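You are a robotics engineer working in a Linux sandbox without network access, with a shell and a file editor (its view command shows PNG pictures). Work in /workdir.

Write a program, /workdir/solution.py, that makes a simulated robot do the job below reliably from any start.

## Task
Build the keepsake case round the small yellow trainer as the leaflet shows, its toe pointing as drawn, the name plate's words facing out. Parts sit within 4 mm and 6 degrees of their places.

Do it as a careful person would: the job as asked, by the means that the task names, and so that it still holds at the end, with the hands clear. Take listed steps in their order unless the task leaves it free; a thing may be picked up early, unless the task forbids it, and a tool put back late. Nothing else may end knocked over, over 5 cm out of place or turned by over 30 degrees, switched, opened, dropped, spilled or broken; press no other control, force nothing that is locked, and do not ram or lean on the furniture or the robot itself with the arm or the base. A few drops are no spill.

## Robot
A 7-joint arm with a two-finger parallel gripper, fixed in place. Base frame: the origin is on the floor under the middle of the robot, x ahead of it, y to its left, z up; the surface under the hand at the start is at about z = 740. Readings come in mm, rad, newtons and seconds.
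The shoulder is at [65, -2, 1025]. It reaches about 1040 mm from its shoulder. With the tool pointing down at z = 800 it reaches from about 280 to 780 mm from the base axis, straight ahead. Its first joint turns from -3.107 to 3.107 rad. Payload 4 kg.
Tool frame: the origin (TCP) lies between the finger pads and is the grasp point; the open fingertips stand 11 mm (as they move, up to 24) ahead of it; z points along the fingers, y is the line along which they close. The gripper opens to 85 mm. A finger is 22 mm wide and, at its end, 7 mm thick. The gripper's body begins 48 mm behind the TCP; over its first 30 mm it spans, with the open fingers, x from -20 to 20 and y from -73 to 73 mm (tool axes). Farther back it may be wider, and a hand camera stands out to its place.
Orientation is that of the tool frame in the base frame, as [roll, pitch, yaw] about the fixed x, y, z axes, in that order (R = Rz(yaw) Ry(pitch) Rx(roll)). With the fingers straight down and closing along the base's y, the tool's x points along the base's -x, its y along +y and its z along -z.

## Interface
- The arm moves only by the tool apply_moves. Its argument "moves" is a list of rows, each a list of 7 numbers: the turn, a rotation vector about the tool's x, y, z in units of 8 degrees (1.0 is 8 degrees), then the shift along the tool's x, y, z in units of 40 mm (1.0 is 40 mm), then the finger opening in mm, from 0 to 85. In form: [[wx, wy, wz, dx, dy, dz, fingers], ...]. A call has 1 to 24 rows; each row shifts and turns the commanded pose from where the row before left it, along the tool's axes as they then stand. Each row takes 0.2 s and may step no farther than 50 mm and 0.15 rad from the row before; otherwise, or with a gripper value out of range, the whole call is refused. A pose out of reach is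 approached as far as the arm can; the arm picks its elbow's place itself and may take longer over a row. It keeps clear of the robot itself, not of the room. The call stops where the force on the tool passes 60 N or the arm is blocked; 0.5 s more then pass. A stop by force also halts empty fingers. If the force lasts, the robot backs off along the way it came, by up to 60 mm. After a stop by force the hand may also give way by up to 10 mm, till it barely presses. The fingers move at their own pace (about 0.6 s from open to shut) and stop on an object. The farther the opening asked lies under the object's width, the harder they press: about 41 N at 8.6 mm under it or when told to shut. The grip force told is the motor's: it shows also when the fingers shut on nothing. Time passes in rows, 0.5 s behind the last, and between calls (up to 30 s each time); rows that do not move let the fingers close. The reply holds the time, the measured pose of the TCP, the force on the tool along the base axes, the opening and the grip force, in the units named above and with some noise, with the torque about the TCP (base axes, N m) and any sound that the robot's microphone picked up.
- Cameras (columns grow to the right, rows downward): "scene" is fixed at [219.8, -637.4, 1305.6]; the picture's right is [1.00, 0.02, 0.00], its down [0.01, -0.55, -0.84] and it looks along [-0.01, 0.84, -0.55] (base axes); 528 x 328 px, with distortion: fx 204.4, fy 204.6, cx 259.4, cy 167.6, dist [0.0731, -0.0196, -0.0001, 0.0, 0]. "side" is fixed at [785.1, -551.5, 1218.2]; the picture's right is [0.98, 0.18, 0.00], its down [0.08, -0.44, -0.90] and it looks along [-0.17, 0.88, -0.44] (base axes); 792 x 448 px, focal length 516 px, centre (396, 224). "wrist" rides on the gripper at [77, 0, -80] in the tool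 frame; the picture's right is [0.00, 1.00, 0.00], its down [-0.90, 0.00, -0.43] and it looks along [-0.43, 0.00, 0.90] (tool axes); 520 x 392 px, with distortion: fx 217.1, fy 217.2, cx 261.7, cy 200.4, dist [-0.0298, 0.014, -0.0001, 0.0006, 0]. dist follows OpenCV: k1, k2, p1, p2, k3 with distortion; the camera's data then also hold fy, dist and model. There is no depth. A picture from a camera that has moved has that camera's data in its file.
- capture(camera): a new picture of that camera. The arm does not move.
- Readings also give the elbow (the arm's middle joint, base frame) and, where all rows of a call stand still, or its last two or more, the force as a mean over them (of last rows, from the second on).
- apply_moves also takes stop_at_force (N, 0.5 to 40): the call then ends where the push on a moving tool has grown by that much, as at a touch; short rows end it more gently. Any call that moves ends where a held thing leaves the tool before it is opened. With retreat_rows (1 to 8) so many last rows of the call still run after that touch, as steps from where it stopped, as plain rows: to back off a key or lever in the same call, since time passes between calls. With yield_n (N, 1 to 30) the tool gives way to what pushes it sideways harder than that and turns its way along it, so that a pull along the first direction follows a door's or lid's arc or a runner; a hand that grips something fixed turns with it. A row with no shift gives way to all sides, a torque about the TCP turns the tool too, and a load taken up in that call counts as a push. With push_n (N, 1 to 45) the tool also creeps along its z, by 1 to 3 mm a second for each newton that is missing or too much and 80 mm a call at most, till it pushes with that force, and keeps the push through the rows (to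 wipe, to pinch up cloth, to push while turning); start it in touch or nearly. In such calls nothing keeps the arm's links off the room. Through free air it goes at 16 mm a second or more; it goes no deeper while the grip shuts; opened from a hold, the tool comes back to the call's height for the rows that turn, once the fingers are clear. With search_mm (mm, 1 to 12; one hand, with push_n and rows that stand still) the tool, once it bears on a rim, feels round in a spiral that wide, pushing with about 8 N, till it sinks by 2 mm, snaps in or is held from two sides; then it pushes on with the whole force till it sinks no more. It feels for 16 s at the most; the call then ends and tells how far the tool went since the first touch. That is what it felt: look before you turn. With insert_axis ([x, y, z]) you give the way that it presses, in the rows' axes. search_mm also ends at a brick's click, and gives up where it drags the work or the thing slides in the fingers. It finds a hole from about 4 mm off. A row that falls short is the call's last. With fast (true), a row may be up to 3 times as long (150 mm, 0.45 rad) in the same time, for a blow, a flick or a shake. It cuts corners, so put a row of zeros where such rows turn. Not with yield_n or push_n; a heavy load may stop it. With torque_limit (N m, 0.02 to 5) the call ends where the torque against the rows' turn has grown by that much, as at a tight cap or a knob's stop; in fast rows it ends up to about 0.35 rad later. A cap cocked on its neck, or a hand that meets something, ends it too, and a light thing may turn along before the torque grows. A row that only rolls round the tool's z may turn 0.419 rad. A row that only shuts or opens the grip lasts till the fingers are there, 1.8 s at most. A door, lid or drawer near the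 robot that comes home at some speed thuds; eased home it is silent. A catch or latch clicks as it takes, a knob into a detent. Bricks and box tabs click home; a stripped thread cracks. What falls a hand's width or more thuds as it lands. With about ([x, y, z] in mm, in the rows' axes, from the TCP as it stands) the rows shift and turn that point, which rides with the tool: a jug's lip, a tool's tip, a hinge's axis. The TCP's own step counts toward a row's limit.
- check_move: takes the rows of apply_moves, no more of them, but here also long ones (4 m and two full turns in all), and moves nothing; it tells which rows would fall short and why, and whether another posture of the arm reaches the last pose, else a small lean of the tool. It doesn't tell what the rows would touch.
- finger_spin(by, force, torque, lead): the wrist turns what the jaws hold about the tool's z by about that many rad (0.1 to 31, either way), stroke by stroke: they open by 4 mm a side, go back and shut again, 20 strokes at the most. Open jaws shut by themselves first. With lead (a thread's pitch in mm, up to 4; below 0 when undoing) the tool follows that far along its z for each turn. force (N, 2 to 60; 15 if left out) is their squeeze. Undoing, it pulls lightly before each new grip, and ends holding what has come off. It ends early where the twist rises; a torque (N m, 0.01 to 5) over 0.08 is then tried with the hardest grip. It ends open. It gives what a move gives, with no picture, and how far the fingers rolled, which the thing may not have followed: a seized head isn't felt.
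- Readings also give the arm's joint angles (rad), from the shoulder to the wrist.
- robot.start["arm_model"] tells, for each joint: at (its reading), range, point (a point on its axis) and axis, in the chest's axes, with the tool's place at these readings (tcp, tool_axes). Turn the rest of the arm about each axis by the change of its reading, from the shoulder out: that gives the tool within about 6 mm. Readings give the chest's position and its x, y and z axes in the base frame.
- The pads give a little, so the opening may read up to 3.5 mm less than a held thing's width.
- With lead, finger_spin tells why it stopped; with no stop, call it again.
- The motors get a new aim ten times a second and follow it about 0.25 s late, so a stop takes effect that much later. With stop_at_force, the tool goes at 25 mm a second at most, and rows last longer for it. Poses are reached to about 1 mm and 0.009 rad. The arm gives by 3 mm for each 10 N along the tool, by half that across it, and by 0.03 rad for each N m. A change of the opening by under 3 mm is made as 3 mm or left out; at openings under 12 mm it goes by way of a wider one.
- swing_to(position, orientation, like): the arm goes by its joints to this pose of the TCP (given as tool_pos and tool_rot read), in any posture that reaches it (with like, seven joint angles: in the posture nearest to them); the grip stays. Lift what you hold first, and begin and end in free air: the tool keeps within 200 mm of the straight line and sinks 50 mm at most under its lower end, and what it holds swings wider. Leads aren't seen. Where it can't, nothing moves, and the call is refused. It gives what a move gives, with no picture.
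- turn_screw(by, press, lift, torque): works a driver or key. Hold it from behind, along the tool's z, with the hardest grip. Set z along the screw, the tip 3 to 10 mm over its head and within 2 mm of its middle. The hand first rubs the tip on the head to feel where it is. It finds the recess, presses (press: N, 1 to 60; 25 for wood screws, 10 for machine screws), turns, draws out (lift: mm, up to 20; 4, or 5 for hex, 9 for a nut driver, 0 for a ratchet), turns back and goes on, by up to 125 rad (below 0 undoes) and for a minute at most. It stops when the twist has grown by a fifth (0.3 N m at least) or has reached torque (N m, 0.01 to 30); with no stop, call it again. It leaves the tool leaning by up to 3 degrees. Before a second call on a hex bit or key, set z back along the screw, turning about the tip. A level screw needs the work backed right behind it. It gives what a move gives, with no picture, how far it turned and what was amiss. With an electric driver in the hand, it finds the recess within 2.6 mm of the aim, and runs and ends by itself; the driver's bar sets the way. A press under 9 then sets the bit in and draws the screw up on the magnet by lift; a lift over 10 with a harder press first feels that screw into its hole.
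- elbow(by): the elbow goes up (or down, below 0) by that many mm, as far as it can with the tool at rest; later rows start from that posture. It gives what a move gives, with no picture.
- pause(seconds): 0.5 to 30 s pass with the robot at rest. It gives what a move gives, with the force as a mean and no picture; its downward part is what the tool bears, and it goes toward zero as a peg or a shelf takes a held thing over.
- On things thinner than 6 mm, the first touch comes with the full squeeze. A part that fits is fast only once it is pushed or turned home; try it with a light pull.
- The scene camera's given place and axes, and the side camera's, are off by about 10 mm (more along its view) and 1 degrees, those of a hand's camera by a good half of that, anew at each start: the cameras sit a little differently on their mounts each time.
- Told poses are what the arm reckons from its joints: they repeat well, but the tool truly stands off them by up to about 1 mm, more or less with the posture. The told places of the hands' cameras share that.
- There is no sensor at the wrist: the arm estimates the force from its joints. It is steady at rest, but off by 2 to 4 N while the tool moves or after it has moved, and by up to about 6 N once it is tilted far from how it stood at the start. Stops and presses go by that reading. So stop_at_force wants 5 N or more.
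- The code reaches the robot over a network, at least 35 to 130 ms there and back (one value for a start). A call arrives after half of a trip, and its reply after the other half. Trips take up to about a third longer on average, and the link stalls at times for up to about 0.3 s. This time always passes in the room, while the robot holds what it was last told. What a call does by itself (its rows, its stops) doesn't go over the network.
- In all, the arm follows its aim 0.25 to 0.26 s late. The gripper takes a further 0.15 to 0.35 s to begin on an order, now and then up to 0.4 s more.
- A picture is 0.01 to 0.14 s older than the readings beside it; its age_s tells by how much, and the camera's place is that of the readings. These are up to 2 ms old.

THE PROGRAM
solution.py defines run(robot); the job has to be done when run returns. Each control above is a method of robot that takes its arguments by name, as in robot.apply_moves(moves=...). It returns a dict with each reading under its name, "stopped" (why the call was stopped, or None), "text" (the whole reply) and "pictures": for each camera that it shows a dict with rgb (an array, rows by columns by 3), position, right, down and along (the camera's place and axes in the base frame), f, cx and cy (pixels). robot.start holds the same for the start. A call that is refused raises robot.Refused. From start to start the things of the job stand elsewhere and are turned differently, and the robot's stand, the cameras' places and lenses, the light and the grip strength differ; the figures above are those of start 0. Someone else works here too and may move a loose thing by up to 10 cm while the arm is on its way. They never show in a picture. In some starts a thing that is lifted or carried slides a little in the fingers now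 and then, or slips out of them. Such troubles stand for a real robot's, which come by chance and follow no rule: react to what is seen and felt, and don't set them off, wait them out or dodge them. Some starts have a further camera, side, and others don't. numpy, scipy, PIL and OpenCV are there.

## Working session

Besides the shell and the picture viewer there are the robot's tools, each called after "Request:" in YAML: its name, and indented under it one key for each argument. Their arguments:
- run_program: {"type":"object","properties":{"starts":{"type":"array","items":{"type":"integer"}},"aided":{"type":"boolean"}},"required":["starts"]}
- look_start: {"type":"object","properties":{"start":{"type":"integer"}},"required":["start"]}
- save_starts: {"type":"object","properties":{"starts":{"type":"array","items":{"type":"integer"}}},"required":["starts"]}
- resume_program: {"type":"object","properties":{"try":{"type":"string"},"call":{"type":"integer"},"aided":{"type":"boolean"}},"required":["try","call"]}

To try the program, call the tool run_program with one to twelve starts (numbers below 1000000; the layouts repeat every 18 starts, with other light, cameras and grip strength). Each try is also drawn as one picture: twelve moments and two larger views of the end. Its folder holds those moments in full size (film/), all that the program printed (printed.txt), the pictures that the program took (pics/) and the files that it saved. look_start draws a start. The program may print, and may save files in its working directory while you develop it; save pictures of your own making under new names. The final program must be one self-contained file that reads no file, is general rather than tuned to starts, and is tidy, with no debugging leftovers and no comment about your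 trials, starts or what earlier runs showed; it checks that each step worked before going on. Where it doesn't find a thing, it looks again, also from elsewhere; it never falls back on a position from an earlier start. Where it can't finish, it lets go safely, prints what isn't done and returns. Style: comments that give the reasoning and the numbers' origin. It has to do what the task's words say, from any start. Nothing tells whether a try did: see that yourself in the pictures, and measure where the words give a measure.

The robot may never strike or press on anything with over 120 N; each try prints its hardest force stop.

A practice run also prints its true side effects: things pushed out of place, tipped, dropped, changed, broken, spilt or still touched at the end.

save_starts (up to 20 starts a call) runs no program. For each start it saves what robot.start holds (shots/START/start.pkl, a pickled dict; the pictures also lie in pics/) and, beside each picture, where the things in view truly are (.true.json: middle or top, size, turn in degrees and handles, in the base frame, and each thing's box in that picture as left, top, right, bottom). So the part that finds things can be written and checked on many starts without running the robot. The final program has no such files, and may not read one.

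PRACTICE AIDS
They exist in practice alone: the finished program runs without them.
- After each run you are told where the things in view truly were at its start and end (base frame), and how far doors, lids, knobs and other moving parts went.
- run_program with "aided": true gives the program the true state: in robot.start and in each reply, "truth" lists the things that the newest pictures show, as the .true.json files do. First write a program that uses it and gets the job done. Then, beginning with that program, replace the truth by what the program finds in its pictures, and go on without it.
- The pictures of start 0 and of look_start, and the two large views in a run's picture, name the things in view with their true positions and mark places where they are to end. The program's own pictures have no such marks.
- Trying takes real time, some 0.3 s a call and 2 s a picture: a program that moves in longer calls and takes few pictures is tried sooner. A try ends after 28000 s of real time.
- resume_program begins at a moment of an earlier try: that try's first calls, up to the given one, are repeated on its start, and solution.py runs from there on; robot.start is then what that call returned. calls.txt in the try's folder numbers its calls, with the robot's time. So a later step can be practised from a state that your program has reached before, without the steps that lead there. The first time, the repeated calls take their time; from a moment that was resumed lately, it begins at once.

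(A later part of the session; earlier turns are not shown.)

```bash
cd /workdir; ls; wc -l src/*.py; ls runs | tail -20
```

```text
__pycache__
dev
pics
runs
shots
solution.py
src
src_v1
src_v10
src_v11
src_v12
src_v2
src_v3
src_v4
src_v5
src_v6
src_v7
src_v8
src_v9
start0
summary.txt
   170 src/a_geom.py
   182 src/b_arm.py
    70 src/c_see.py
    80 src/d_search.py
   135 src/e_fit.py
   387 src/f_things.py
   257 src/f_zlost.py
   354 src/g_bench.py
   515 src/h_job.py
  2150 total
038_start120
038_start121
038_start122
038_start123
038_start124
038_start125
038_start126
038_start127
038_start128
038_start129
038_start130
038_start131
039_start1
039_start10
039_start11
039_start12
039_start13
039_start5
039_start6
039_start9
```

```bash
cd /workdir; cat src/h_job.py
```

```text
# --------------------------------------------------------------------------- the job

class Job(Bench):
    """Takes each part from where it stands to its place in the case."""

    LIFT = 28.0    # out of a holder, whose rails are 18 mm high, with room to spare
    HOVER = 18.0   # over the point where a part begins to go in; it may have slid down in the fingers
    SLIDE = 40.0   # the fingers reach 36 mm down a part; beyond that it is out of them
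    # A hole draws a part in from about 1.3 mm off, so these offsets cover some 2.5 mm all round.
    NUDGES = [(0, 0)] + [turn(z=angle)[:2, 0] * 1.5 for angle in (90, 270, 30, 210, 150, 330)]
    # The plate's slot has only 0.7 mm of play. The pads centre the plate along it, but not across.
    FINE_NUDGES = [(0, 0.7 * k) for k in (0, 1, -1, 2, -2, 3, -3, 4, -4, 5, -5)] + NUDGES[3:]

    def __init__(self, robot):
        super().__init__(robot)
        self.slid = np.eye(4)   # how far the base has been slid in all

    # ---- choosing a grip

    def off_and_up(self, part, grip, way, height):
        """The open hand's poses from a grip up to `height`: straight up, or by `way` if the part has fallen."""
        *way, last = way if part.astray else way[:1]
        return way + self.column(last, hand(grip.opening), height)

    def strain(self, part, poses, ways, rise):
        """How awkward each of the grips' ways (last axis) is for the arm with a part at each of `poses`."""
        return np.max([self.arm.strain(poses[..., None, :, :] @ [way[end] for way in ways], rise)
                       for end in ((0, -1) if part.astray else (0,))], axis=0)

    def costs(self, part, grips, goals, entry, start=None):
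        """What it costs to bring a part to each goal by each grip (last axis), taking it at `start`."""
        placing = self.strain(part, goals, [grip.leaving for grip in grips], entry + self.HOVER)
        taking = 0 if start is None else self.strain(part, start, [grip.taking for grip in grips], self.LIFT)
        return [grip.cost for grip in grips] + placing + taking

    def choose(self, part, grips, goals, entry, dislike=0.0):
        """Set the cheapest grip that leaves room round the hand at both ends; returns its goal's index."""
        solids, safe = self.solids([part]) + self.TOP, self.safe
        # Round a fallen part, the fingertips have to come close to what it lies on.
        tight, tips = (0.5, shift(z=-3)) if part.astray else (1.5, np.eye(4))

        def room(boxes, poses, least=15.0):
            for pose in poses:
                least = least and min(least, boxes.at(pose).gap(solids, 15))
                least *= least > tight
            return least

        rooms = {part.grip: 15.0} if part is self.held else {
            grip: room(hand(grip.opening), self.off_and_up(part, grip, self.upright(part) @ grip.taking, safe))
            for grip in grips if self.arm.strain(part.pose @ grip.taking[0], self.LIFT) < np.inf}
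        grips, best, choice = [grip for grip in rooms if rooms[grip]], np.inf, None
        if not grips:
            return None
        costs = (self.costs(part, grips, goals, entry, None if part is self.held else part.pose).T + dislike).T
        least = costs + [12 / max(rooms[grip], 2) for grip in grips]
        for goal, k in zip(*np.unravel_index(np.argsort(least, axis=None), least.shape)):
            if least[goal, k] >= best:
                break
            grip = grips[k]
            boxes = hand(grip.opening) + fingers(grip.width).at(tips)
            gap = room(boxes, self.column(goals[goal] @ grip.pose, boxes, safe), rooms[grip])
            gap = gap and room(hand(grip.opening), self.off_and_up(part, grip, goals[goal] @ grip.leaving, safe), gap)
            if gap and costs[goal, k] + 12 / max(gap, 2) < best:
                best, choice, part.grip = costs[goal, k] + 12 / max(gap, 2), goal, grip
        note('plan', part, round(float(best), 1), len(grips), len(goals), part.grip and six_of(part.grip.pose))
        return choice

    def plan(self, part):
        """Choose a grip and a place in the case."""
        choice = self.choose(part, part.grips, self.base.pose @ part.places, part.entry)
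        part.place = None if choice is None else part.places[choice]
        return choice is not None

    def rests(self, part):
        """Where a fallen part can be set down: groups of (poses, how deep it goes in, into what), the upright first.

        A post or the wall stands on its pegs on level ground, a sheet in its holder or its place. A
        sheet can also stand on its end in the holder, and all but a pane can be picked up lying.
        """
        shape = part.shape
        frames, solids = [thing.pose for thing in (self.base, self.rack, self.board)], self.solids([part])

        def level(way, marks=Boxes(), uneven=0.5):
            return Ground(solids + marks, self.base.pose[:3, 3]).level_spots(shape, way, frames, uneven), FREE, None

        def held_in(*angles):
            home = part.holder.pose @ part.home
            poses = [shape.turned(home, turn(y=angle) @ turn(z=yaw)) for angle in angles for yaw in (0, 180)]
            poses = [shift(z=TRAY - shape.solids.at(pose).heights[0]) @ pose for pose in poses]
            return np.array(poses), part.sunk, part.holder

        if shape is TRAINER:
            # With a finger under its sole, it is set on the sole's edge, 10 degrees short of its balance.
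            tilts = (0,) if part is self.held and part.grip in part.grips else (-42, -35, 35, 42)
            edges = [shift(y=-25 * np.sign(tilt)) for tilt in tilts]
            spots = level(np.eye(4))[0][::3]
            return [(np.concatenate([spots @ edge @ turn(x=tilt) @ inv(edge) for tilt, edge in zip(tilts, edges)]),
                     FREE, None)]
        if shape in (POST, WALL):
            ways = [turn(x=90), turn(x=-90)] + [turn(y=90), turn(y=-90)] * (shape is POST)
            # The wall is too large for most level patches, but can lie across the edge of the base or a tray.
            return ([level(np.eye(4), BASE_MARKS.at(self.base.pose))] + [level(way) for way in ways]
                    + [level(way, uneven=FLOOR - TABLE + 2) for way in ways if shape is WALL])
        # Stood on a corner, 10 degrees short of its balance, it drops upright between the rails.
        tilt = np.degrees(np.arctan2(*shape.solids.half[0, ::2])) - 10
        return ([held_in(*[up + share * tilt for share in (0, -0.5, 0.5, -1, 1) for up in (0, 180)[:1 + shape.glass]]),
                 (self.base.pose @ part.places, part.entry, self.base)]
                + [held_in(90), held_in(-90)] * (shape is not LONG_PANE)
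                + [level(turn(x=angle)) for angle in (90, -90) if shape is PLATE])

    def dislike(self, part, poses, upright):
        """What speaks against each of a group of rests: being far off, aslant, or not yet `upright`."""
        dislike = np.abs(np.linalg.norm(poses[:, :2, 3], axis=1) - 570) / 80 + 3 * (poses is not upright)
        dislike += 8 * (1 - np.abs(poses[:, 2, :3]).max(1)) ** 0.5
        if len(poses) and len(upright) and abs(poses[0, 2, 2]) < 0.5:
            # The arm can't always turn it upright at once; then the grip after this one has to.
            ground = part.shape.solids.at(poses[0]).heights[0]
            grips = [grip for grip in odd_grips(part)
                     if hand(grip.opening).at(poses[0] @ grip.taking[0]).heights[0] > ground]
            finish = self.costs(part, grips, upright[::1 + len(upright) // 200], FREE).min(0)
            dislike += 10 + (finish + self.strain(part, poses, [grip.taking for grip in grips], self.LIFT)).min(1)
            dislike[alike(poses, part.pose)] = np.inf
        return dislike

    def leads_on(self, part, pose, upright):
        """Whether there is a clear grip by which a part at `pose` could be stood upright."""
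        state = part.local, part.bearer, part.grip
        part.put(pose)
        choice = self.choose(part, odd_grips(part), upright[::1 + len(upright) // 200], FREE)
        part.local, part.bearer, part.grip = state
        return choice is not None

    def plan_rest(self, part):
        """Choose a grip and where to set a part down for a new one; returns the latter, as for set_down()."""
        fallen = part.astray and part.holds
        groups = self.rests(part) if fallen else [(part.taken_from[0][None], part.sunk, part.holder)]
        rests = [(pose, entry, holder) for poses, entry, holder in groups for pose in poses]
        poses, upright = np.array([rest[0] for rest in rests]), groups[0][0]
        dislike = np.concatenate([self.dislike(part, group[0], upright) for group in groups])
        grips = list(odd_grips(part))
        if part.shape.glass and part is not self.held:
            grips += scoops(part, Ground(self.solids([part]), part.pose[:3, 3]))
        for _ in range(20):
            choice = self.choose(part, grips, poses, min(rest[1] for rest in rests), dislike)
            if choice is None:
                break
            if part is self.held or abs(poses[choice, 2, 2]) > 0.5 or self.leads_on(part, poses[choice], upright):
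                note('rest', part, six_of(poses[choice]), poses[choice][2, :3], len(part.grip.taking), 'tilt', 180 - tilt_of(part.pose @ part.grip.taking[0]), part.grip.cost)
                return rests[choice]
            dislike[alike(poses, poses[choice])] = np.inf
        raise Stuck(f'no grip on the {part.name} is both within reach and clear')

    def handy_case(self):
        """Where the base should be slid for all its places to be well within reach, if anywhere."""
        case = self.base.pose
        outward = turn(z=self.arm.bearing(case[:3, 3]))[:3, :3]
        grid = np.arange(-120, 61, 6), np.arange(-30, 31, 15), np.arange(-32, 33, 4)
        moves = np.array(list(itertools.product(*grid)))

        def moved(move):
            return shift(*outward @ (*move[:2], 0)) @ case @ turn(z=move[2])

        cases = np.array([moved(move) for move in moves])
        # A cost of 4 is still easy. A slide may end a step of the grid short, so those count too.
        costs = [self.costs(part, part.grips, cases[:, None] @ part.places, part.entry,
                            None if part.astray else part.pose).min((1, 2))
                 for part in self.parts if part.bearer is not self.base]
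        strain = np.clip(np.array(costs) - 4, 0, 100).sum(0)
        strain = maximum_filter(strain.reshape([len(ticks) for ticks in grid]), (3, 1, 3)).ravel()
        effort = moves.any(1) + np.hypot(moves[:, 0], moves[:, 1]) / 60 + np.abs(moves[:, 2]) / 40
        # In all, the base has to stay within 5 cm and 30 degrees of where it stood.
        whole = self.slid @ inv(case) @ cases
        too_far = (np.hypot(whole[:, 0, 3], whole[:, 1, 3]) > 44) | (whole[:, 0, 0] < np.cos(np.radians(26)))
        effort[too_far & moves.any(1)] = np.inf
        solids = self.solids([self.base] + [part for part in self.parts if part.bearer is self.base])
        for move in moves[np.argsort(strain + effort)]:
            if not move.any():
                return None
            if min(BASE.solids.at(moved(move * share)).gap(solids) for share in (1, 0.5)) > 6:
                return moved(move)

    # ---- taking

    def locate(self, part):
        """Measure a part where it stands, after making sure of what it stands in; returns the views."""
        for _ in range(0 if part.astray else 3):
            if part.holder and part.bearer is part.holder:
                part.put(part.holder.pose @ part.home, part.holder)
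            point, yaw = part.shape.solids.at(part.pose).middle[0], yaw_of(part.pose)
            if part.bearer is None:
                views = self.look_round(point)
            else:
                views = [self.look_at(point, [yaw - 90, yaw + 90], -45 if part.shape is PLATE else 0)]
            if part.bearer is None or self.confirm(part.bearer, views):
                # What has been put back may stand anywhere along its slot.
                fit = max((self.settle(part, views, part.pose @ shift(x), 3)
                           for x in ((0, -9, 9, -18, 18) if part.taken_from else (0,))), key=lambda fit: fit.support)
                note('located', part, fit)
                if fit.good:
                    part.put(fit.pose, part.bearer)
                    if part.shape is PLATE and self.faces_back(part, views[0]):
                        part.put(part.pose @ turn(z=180), part.bearer)
                    part.lost_at = None
                    return views
                if part.lost_at is not None:
                    break
            if not self.find_again(part.bearer or part):
                break
        return self.seek(part)

    def faces_back(self, plate, view):
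        """Whether the words are on the plate's +y side: they stand on grey, its back is bare brass."""
        side = np.sign(carry(inv(plate.pose), view.eye(self.mount))[1])
        face = [[(x, 1.5 * side, z) for x in range(-20, 21, 2)] for z in range(-15, -6, 2)]
        yellow = np.median(sample(chroma(view), view.pixels(carry(plate.pose, face), self.mount))[..., 1])
        note('brass', side, round(float(yellow - self.cast[1]), 2), carry(inv(plate.pose), view.eye(self.mount)))
        return (yellow - self.cast[1] > 0.6) == (side < 0)

    def upright(self, part):
        """A part's pose once the pads have squared it: a leaning sheet stands up on its foot."""
        if part.shape is LID or part.astray:
            return part.pose
        foot = part.pose @ part.shape.foot
        return shift(*foot[:3, 3]) @ turn(z=yaw_of(foot)) @ inv(part.shape.foot)

    def grasp(self, part, views):
        """Close the fingers on a part by the chosen grip."""
        arm, grip = self.arm, part.grip
        above = part.shape.solids.at(part.pose).heights[1] + 15
        arm.fingers(grip.opening)
        self.travel(self.off_and_up(part, grip, self.upright(part) @ grip.taking, above)[-1])
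        if not part.astray:
            # A last look, from close by: it may have been moved while the arm was on its way.
            view = self.shoot()
            fit = self.fit(part, views + [view], hunt=2)
            near = self.fit(part, [view], fit.pose, hunt=0)
            note('before the grip', part, fit, near)
            if not (fit.good and near.support > 0.8 * part.shape.enough):
                part.miss()
                raise Trouble(f'the {part.name} is no longer where it was seen')
            part.put(fit.pose, part.bearer)
        way = self.off_and_up(part, grip, self.upright(part) @ grip.taking, above)
        stopped = arm.line(*way[::-1], speed=40, stop_at_force=12 if part.shape.glass and part.astray else 8)
        # Next to a fallen part, the fingertips may well touch what it lies on.
        if not stopped or np.linalg.norm(arm.pose[:3, 3] - way[0][:3, 3]) < 3:
            arm.fingers(max(0, grip.width - 15))
            arm.rest_a_moment()
        gap = arm.gap
        if not grip.holds(gap):
            arm.fingers(grip.opening)
            reached = np.argmin([np.linalg.norm((pose - arm.pose)[:3, 3]) for pose in way])
            self.checked(arm.line(*way[reached + 1:], speed=50))
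            part.miss()
            raise Trouble(f'the fingers stand {gap} mm apart at the {part.name}' + f' ({stopped})' * bool(stopped))
        if part.bearer is not self.base:
            part.taken_from = self.upright(part), part.bearer
        # The pads centre the part and square it; only in their plane does it stay as it stood.
        off = six_of(inv(arm.pose) @ way[0]) * (1, 0, 1, 0, 1, 0)
        part.put(arm.pose @ step(off) @ inv(grip.pose), arm)

    def pick(self, part, views):
        """Take a part and lift it clear of what it stood in."""
        self.grasp(part, views)
        fit = self.in_hand(part, self.shoot())
        part.as_gripped = fit.change[:6] if fit.support > 0.6 else np.zeros(6)
        note('gripped', part, self.arm.gap, fit)
        clear = part.shape.solids.at(part.pose).heights[0] + self.LIFT
        self.checked(self.arm.line(*self.column(self.arm.aim, part.shape.solids.at(part.local), clear), speed=30))

    # ---- placing

    def in_hand(self, part, view):
        """Fit a held part: it can slide and turn in the plane of the pads."""
        frame = view.tool @ shift(z=fingertip(part.grip.width) - 11)
        return Fit(part.shape.edges, part.shape.solids, view.tool @ part.local, Boxes(), [view], self.mount,
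                   frame, (3, 0.3, 3, 0.3, 3, 0.3), hunt=4)

    def follow_slide(self, part):
        """Allow for a slide in the fingers. Set against the fit at the grip, the model's errors cancel."""
        fit = self.in_hand(part, self.shoot())
        slide = (fit.change[:6] - part.as_gripped) * (1, 0, 1, 0, 1, 0)
        note('in hand', part, slide, fit)
        if fit.support > 0.6 and (np.abs(slide) > 1 + 2 * fit.doubt[:6]).any():
            note('SLID', part, slide)
            part.put(fit.frame @ step(slide) @ inv(fit.frame) @ part.pose, self.arm)

    def follow_turn(self, trainer):
        """Allow for the pinch on its round heel having turned the trainer, as it does by up to 4 degrees."""
        view, heel = self.shoot(), trainer.pose @ HEEL
        # Meanwhile it is squashed by 10 to 20 % between the fingers, and bulges by 2 %.
        squashes = [inv(trainer.local) @ np.diag([1.02, length, 1.02, 1]) @ trainer.local
                    for length in np.arange(0.8, 0.93, 0.02)]
        fit = max((Fit(carry(squash, TRAINER.edges), TRAINER.solids, trainer.pose, self.solids(opaque=True), [view],
                       self.mount, heel, (2, 0.7, 0.7, 0.5, 0.7, 2), hunt=3) for squash in squashes),
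                  key=lambda fit: fit.support)
        if fit.support > TRAINER.enough:
            trainer.put(heel @ turn(z=fit.change[5]) @ inv(heel) @ trainer.pose, self.arm)
        note('in hand', trainer, fit)

    def see(self, thing, sides=(-90, 90)):
        """A view of the base or a tray from over its middle, in which it is measured."""
        for _ in range(2):
            view = self.look_at(thing.pose[:3, 3], yaw_of(thing.pose) + np.array(sides))
            if self.confirm(thing, [view]):
                return view
            self.find_again(thing)
        raise Trouble(f'the {thing.name} is not seen')

    def hover(self, part):
        """Bring a part over its place, and measure the case from there unless the lid hides it."""
        for _ in range(4):
            if not self.plan(part):
                raise Trouble(f'the {part.name} does not reach its place in this grip')
            self.travel(shift(z=part.entry + self.HOVER) @ self.base.pose @ part.place @ inv(part.local))
            view = self.shoot()
            note('hover', part)
            self.checked(None)
            if part.shape is LID or self.confirm(self.base, [self.past_the_load(view)]):
                return
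            self.find_again(self.base)
        raise Trouble('the case is not seen from over its place')

    def lower(self, goal, speed):
        """Move a held part till it is there or meets something; the reading is up to 4 N off."""
        self.arm.line(goal, speed=speed, stop_at_force=9)
        self.checked(None)

    def feel_down(self, part, place, entry, aside, clear):
        """Go `aside` of a place at the height `clear`, and down till the part rests; returns its height."""
        arm = self.arm
        goal = place @ shift(*aside) @ inv(part.local)

        def height():
            return part.pose[2, 3] - place[2, 3]

        if height() < clear:
            self.checked(arm.line(shift(z=goal[2, 3] + clear - arm.aim[2, 3]) @ arm.aim, speed=20))
        self.lower(shift(z=clear) @ goal, 15)
        arm.rest_a_moment()
        # The joints stop a little short of their aim, and stay so on the way down.
        goal = shift(*(arm.aim - arm.pose)[:2, 3] * 0.7) @ goal
        self.lower(shift(z=max(entry - 7, -3)) @ goal, 8)
        if entry > 7 and (not arm.reading['stopped'] or height() < entry / 2):
            # 3 mm beyond its place the arm presses with about 5 N.
            self.lower(shift(z=-3) @ goal, 20 if entry > 20 else 8)
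        note('felt', part, np.array(aside), height(), arm.force)
        return height()

    def seat(self, part, place, entry):
        """Put a held part `entry` deep into a place; where it lands on the rim, try a little aside."""
        home = min(entry / 2, 20)
        height = self.feel_down(part, place, entry, (0, 0), entry + self.HOVER - 5)
        if height < -2.3 and entry < FREE:
            raise Trouble(f'the {part.name} finds nothing to rest on')
        if height < home:
            return
        # It is on the rim, or it is home and has slid down in the fingers: a touch well beside the
        # opening, where there is only rim, tells by how much.
        most = height if height < self.SLIDE else max(height - entry, 0)
        slide = self.feel_down(part, place, entry, (0, -6), entry + most + 4) - entry
        part.put(shift(z=-np.clip(slide, 0, self.SLIDE)) @ part.pose, self.arm)
        nudges = self.FINE_NUDGES if part.shape is PLATE else self.NUDGES
        if not any(self.feel_down(part, place, entry, nudge, entry + 4) < home for nudge in nudges):
            raise Trouble(f'the {part.name} does not go in')

    def release(self, part, pose, bearer):
        """Let go of a part that rests at `pose`, and rise clear of it."""
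        arm, grip = self.arm, part.grip
        part.put(pose, bearer)
        arm.fingers(grip.width + 12)
        way, clear = arm.aim @ inv(grip.pose) @ grip.leaving, part.shape.solids.at(pose).heights[1] + 25
        self.checked(arm.line(*self.off_and_up(part, grip, way, clear), speed=50))

    def verify(self, part):
        """See that a part sits in its place, with a millimetre and two degrees to spare."""
        views = [self.see(self.base)]
        # A pane barely shows there; but it was felt to go down its whole height between the posts.
        if part.shape.glass:
            return
        for last in (False, True):
            fit = self.fit(part, views)
            off = six_of(inv(part.pose) @ fit.pose)
            note('placed', part, fit, off)
            if fit.good and np.linalg.norm(off[:3]) < 3 and np.linalg.norm(off[3:]) < 4:
                return
            if not last:
                views.append(self.see(self.base, (0, 180)))
        if fit.good:
            part.put(fit.pose, self.base)
        raise Trouble(f'the {part.name} is not seen in its place')

    def set_down(self, part, pose, entry, holder):
        """Set a held part down for a new grip. A holder is measured first, as it may have been pushed."""
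        if holder:
            local = inv(holder.pose) @ pose
            self.see(holder)
            pose = holder.pose @ local
        self.travel(shift(z=entry + self.SLIDE) @ pose @ inv(part.local))
        self.seat(part, pose, entry)
        self.release(part, pose, holder)
        # A pane is the same both ways up, so one that stands level in the rack is as the kit had it.
        if part.shape.glass and holder is self.rack and abs(pose[2, 2]) > 0.999:
            part.astray = False

    def put_back(self):
        self.set_down(self.held, *self.plan_rest(self.held))

    def draw_case_near(self):
        """Slide the base by its wall where some of its places are hard to reach; returns whether it did."""
        wall = self.parts[0]
        goal = self.handy_case() if wall.bearer is self.base else None
        if goal is None:
            return False
        note('handy', six_of(inv(self.base.pose) @ goal))
        views = self.locate(wall)
        if self.choose(wall, wall.grips, (goal @ wall.place)[None], 0) is None:
            return False
        self.grasp(wall, views)
        before = self.base.pose
        self.arm.line(goal @ inv(before) @ self.arm.aim, speed=15, stop_at_force=20)
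        case = wall.pose @ inv(wall.place)
        self.base.put(shift(*case[:2, 3], FLOOR) @ turn(z=yaw_of(case)))
        self.release(wall, self.base.pose @ wall.place, self.base)
        # The wall twists in the fingers, so the base lags behind.
        self.see(self.base)
        self.slid = self.slid @ inv(before) @ self.base.pose
        note('slid', six_of(self.slid))
        return True

    def take(self, part):
        """Get a part into the hand by a grip that will do for its place."""
        # The case is best moved as soon as the wall is in; as it lags, that may take a second go.
        if part is self.parts[1] and not part.taken_from and self.draw_case_near():
            self.draw_case_near()
        for _ in range(4):
            if part.shape is LID and part.taken_from:   # in the hand, it will hide the case
                self.see(self.base)
            views = self.locate(part)
            if tilt_of(part.pose) < 40 and self.plan(part):
                return self.pick(part, views)
            if part.astray and part.holds:
                rest = self.plan_rest(part)
                self.pick(part, views)
                self.set_down(part, *rest)
            elif not self.draw_case_near():
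                break
        raise Trouble(f'no grip on the {part.name} will do for its place')

    def build_in(self, part, attempts=7):
        """One step of the leaflet; after a trouble it goes on from whatever state things are in."""
        second_go = False
        for _ in range(attempts):
            try:
                # What has failed twice in one grip gets a new one; a pane does so at once, as the
                # camera sees it edge-on and can't tell whether it has turned in the fingers.
                if self.held and (second_go or part.shape.glass or part.grip not in part.grips):
                    self.put_back()
                second_go = self.held is part
                if not second_go:
                    self.take(part)
                self.hover(part)
                if part.shape is TRAINER:
                    self.follow_turn(part)
                elif second_go or part.shape is LID:   # which goes in too little for a slide to be felt
                    self.follow_slide(part)
                self.seat(part, self.base.pose @ part.place, part.entry)
                part.astray = False
                self.release(part, self.base.pose @ part.place, self.base)
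                return self.verify(part)
            except Trouble as trouble:
                print(f'Trouble with the {part.name}: {trouble}.')
        raise Stuck(f'the {part.name} could not be put in')

    def disturbed(self):
        """The parts that have to be put in again after a fall: only the trainer stands loose in the case."""
        trainer = next(part for part in self.parts if part.shape is TRAINER)
        shaken, self.shaken = self.shaken, False
        try:
            if shaken and trainer.bearer is self.base and self.parts[-1].bearer is not self.base:
                self.verify(trainer)
        except Trouble as trouble:
            print(f'After the fall, {trouble}.')
            return [trainer]
        return []

    def stand_clear(self):
        """Leave nothing in the hand, and the hand above everything."""
        arm = self.arm
        try:
            if self.held:
                self.put_back()
        except Stuck as trouble:
            print(f'While clearing up: {trouble}.')
        if self.held:
            # It is lowered onto whatever is under it; past the table's edge it is better kept.
            fall = TABLE - 10 - self.load().at(arm.aim).heights[0]
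            if arm.line(shift(z=fall) @ arm.aim, speed=25, stop_at_force=9):
                arm.fingers(self.held.grip.opening)
                self.held.put(self.held.pose)
        arm.line(*self.column(arm.aim, self.load(), self.safe + 10)[1:])


def run(robot):
    job = Job(robot)
    to_do = list(job.parts)
    try:
        job.survey()
        while to_do:
            job.build_in(to_do[0])
            to_do[:1] = job.disturbed()
        print('The case is built.')
    except Stuck as trouble:
        print(f'Stopped: {trouble}. Not in place: {", ".join(part.name for part in to_do)}.')
    job.stand_clear()
```

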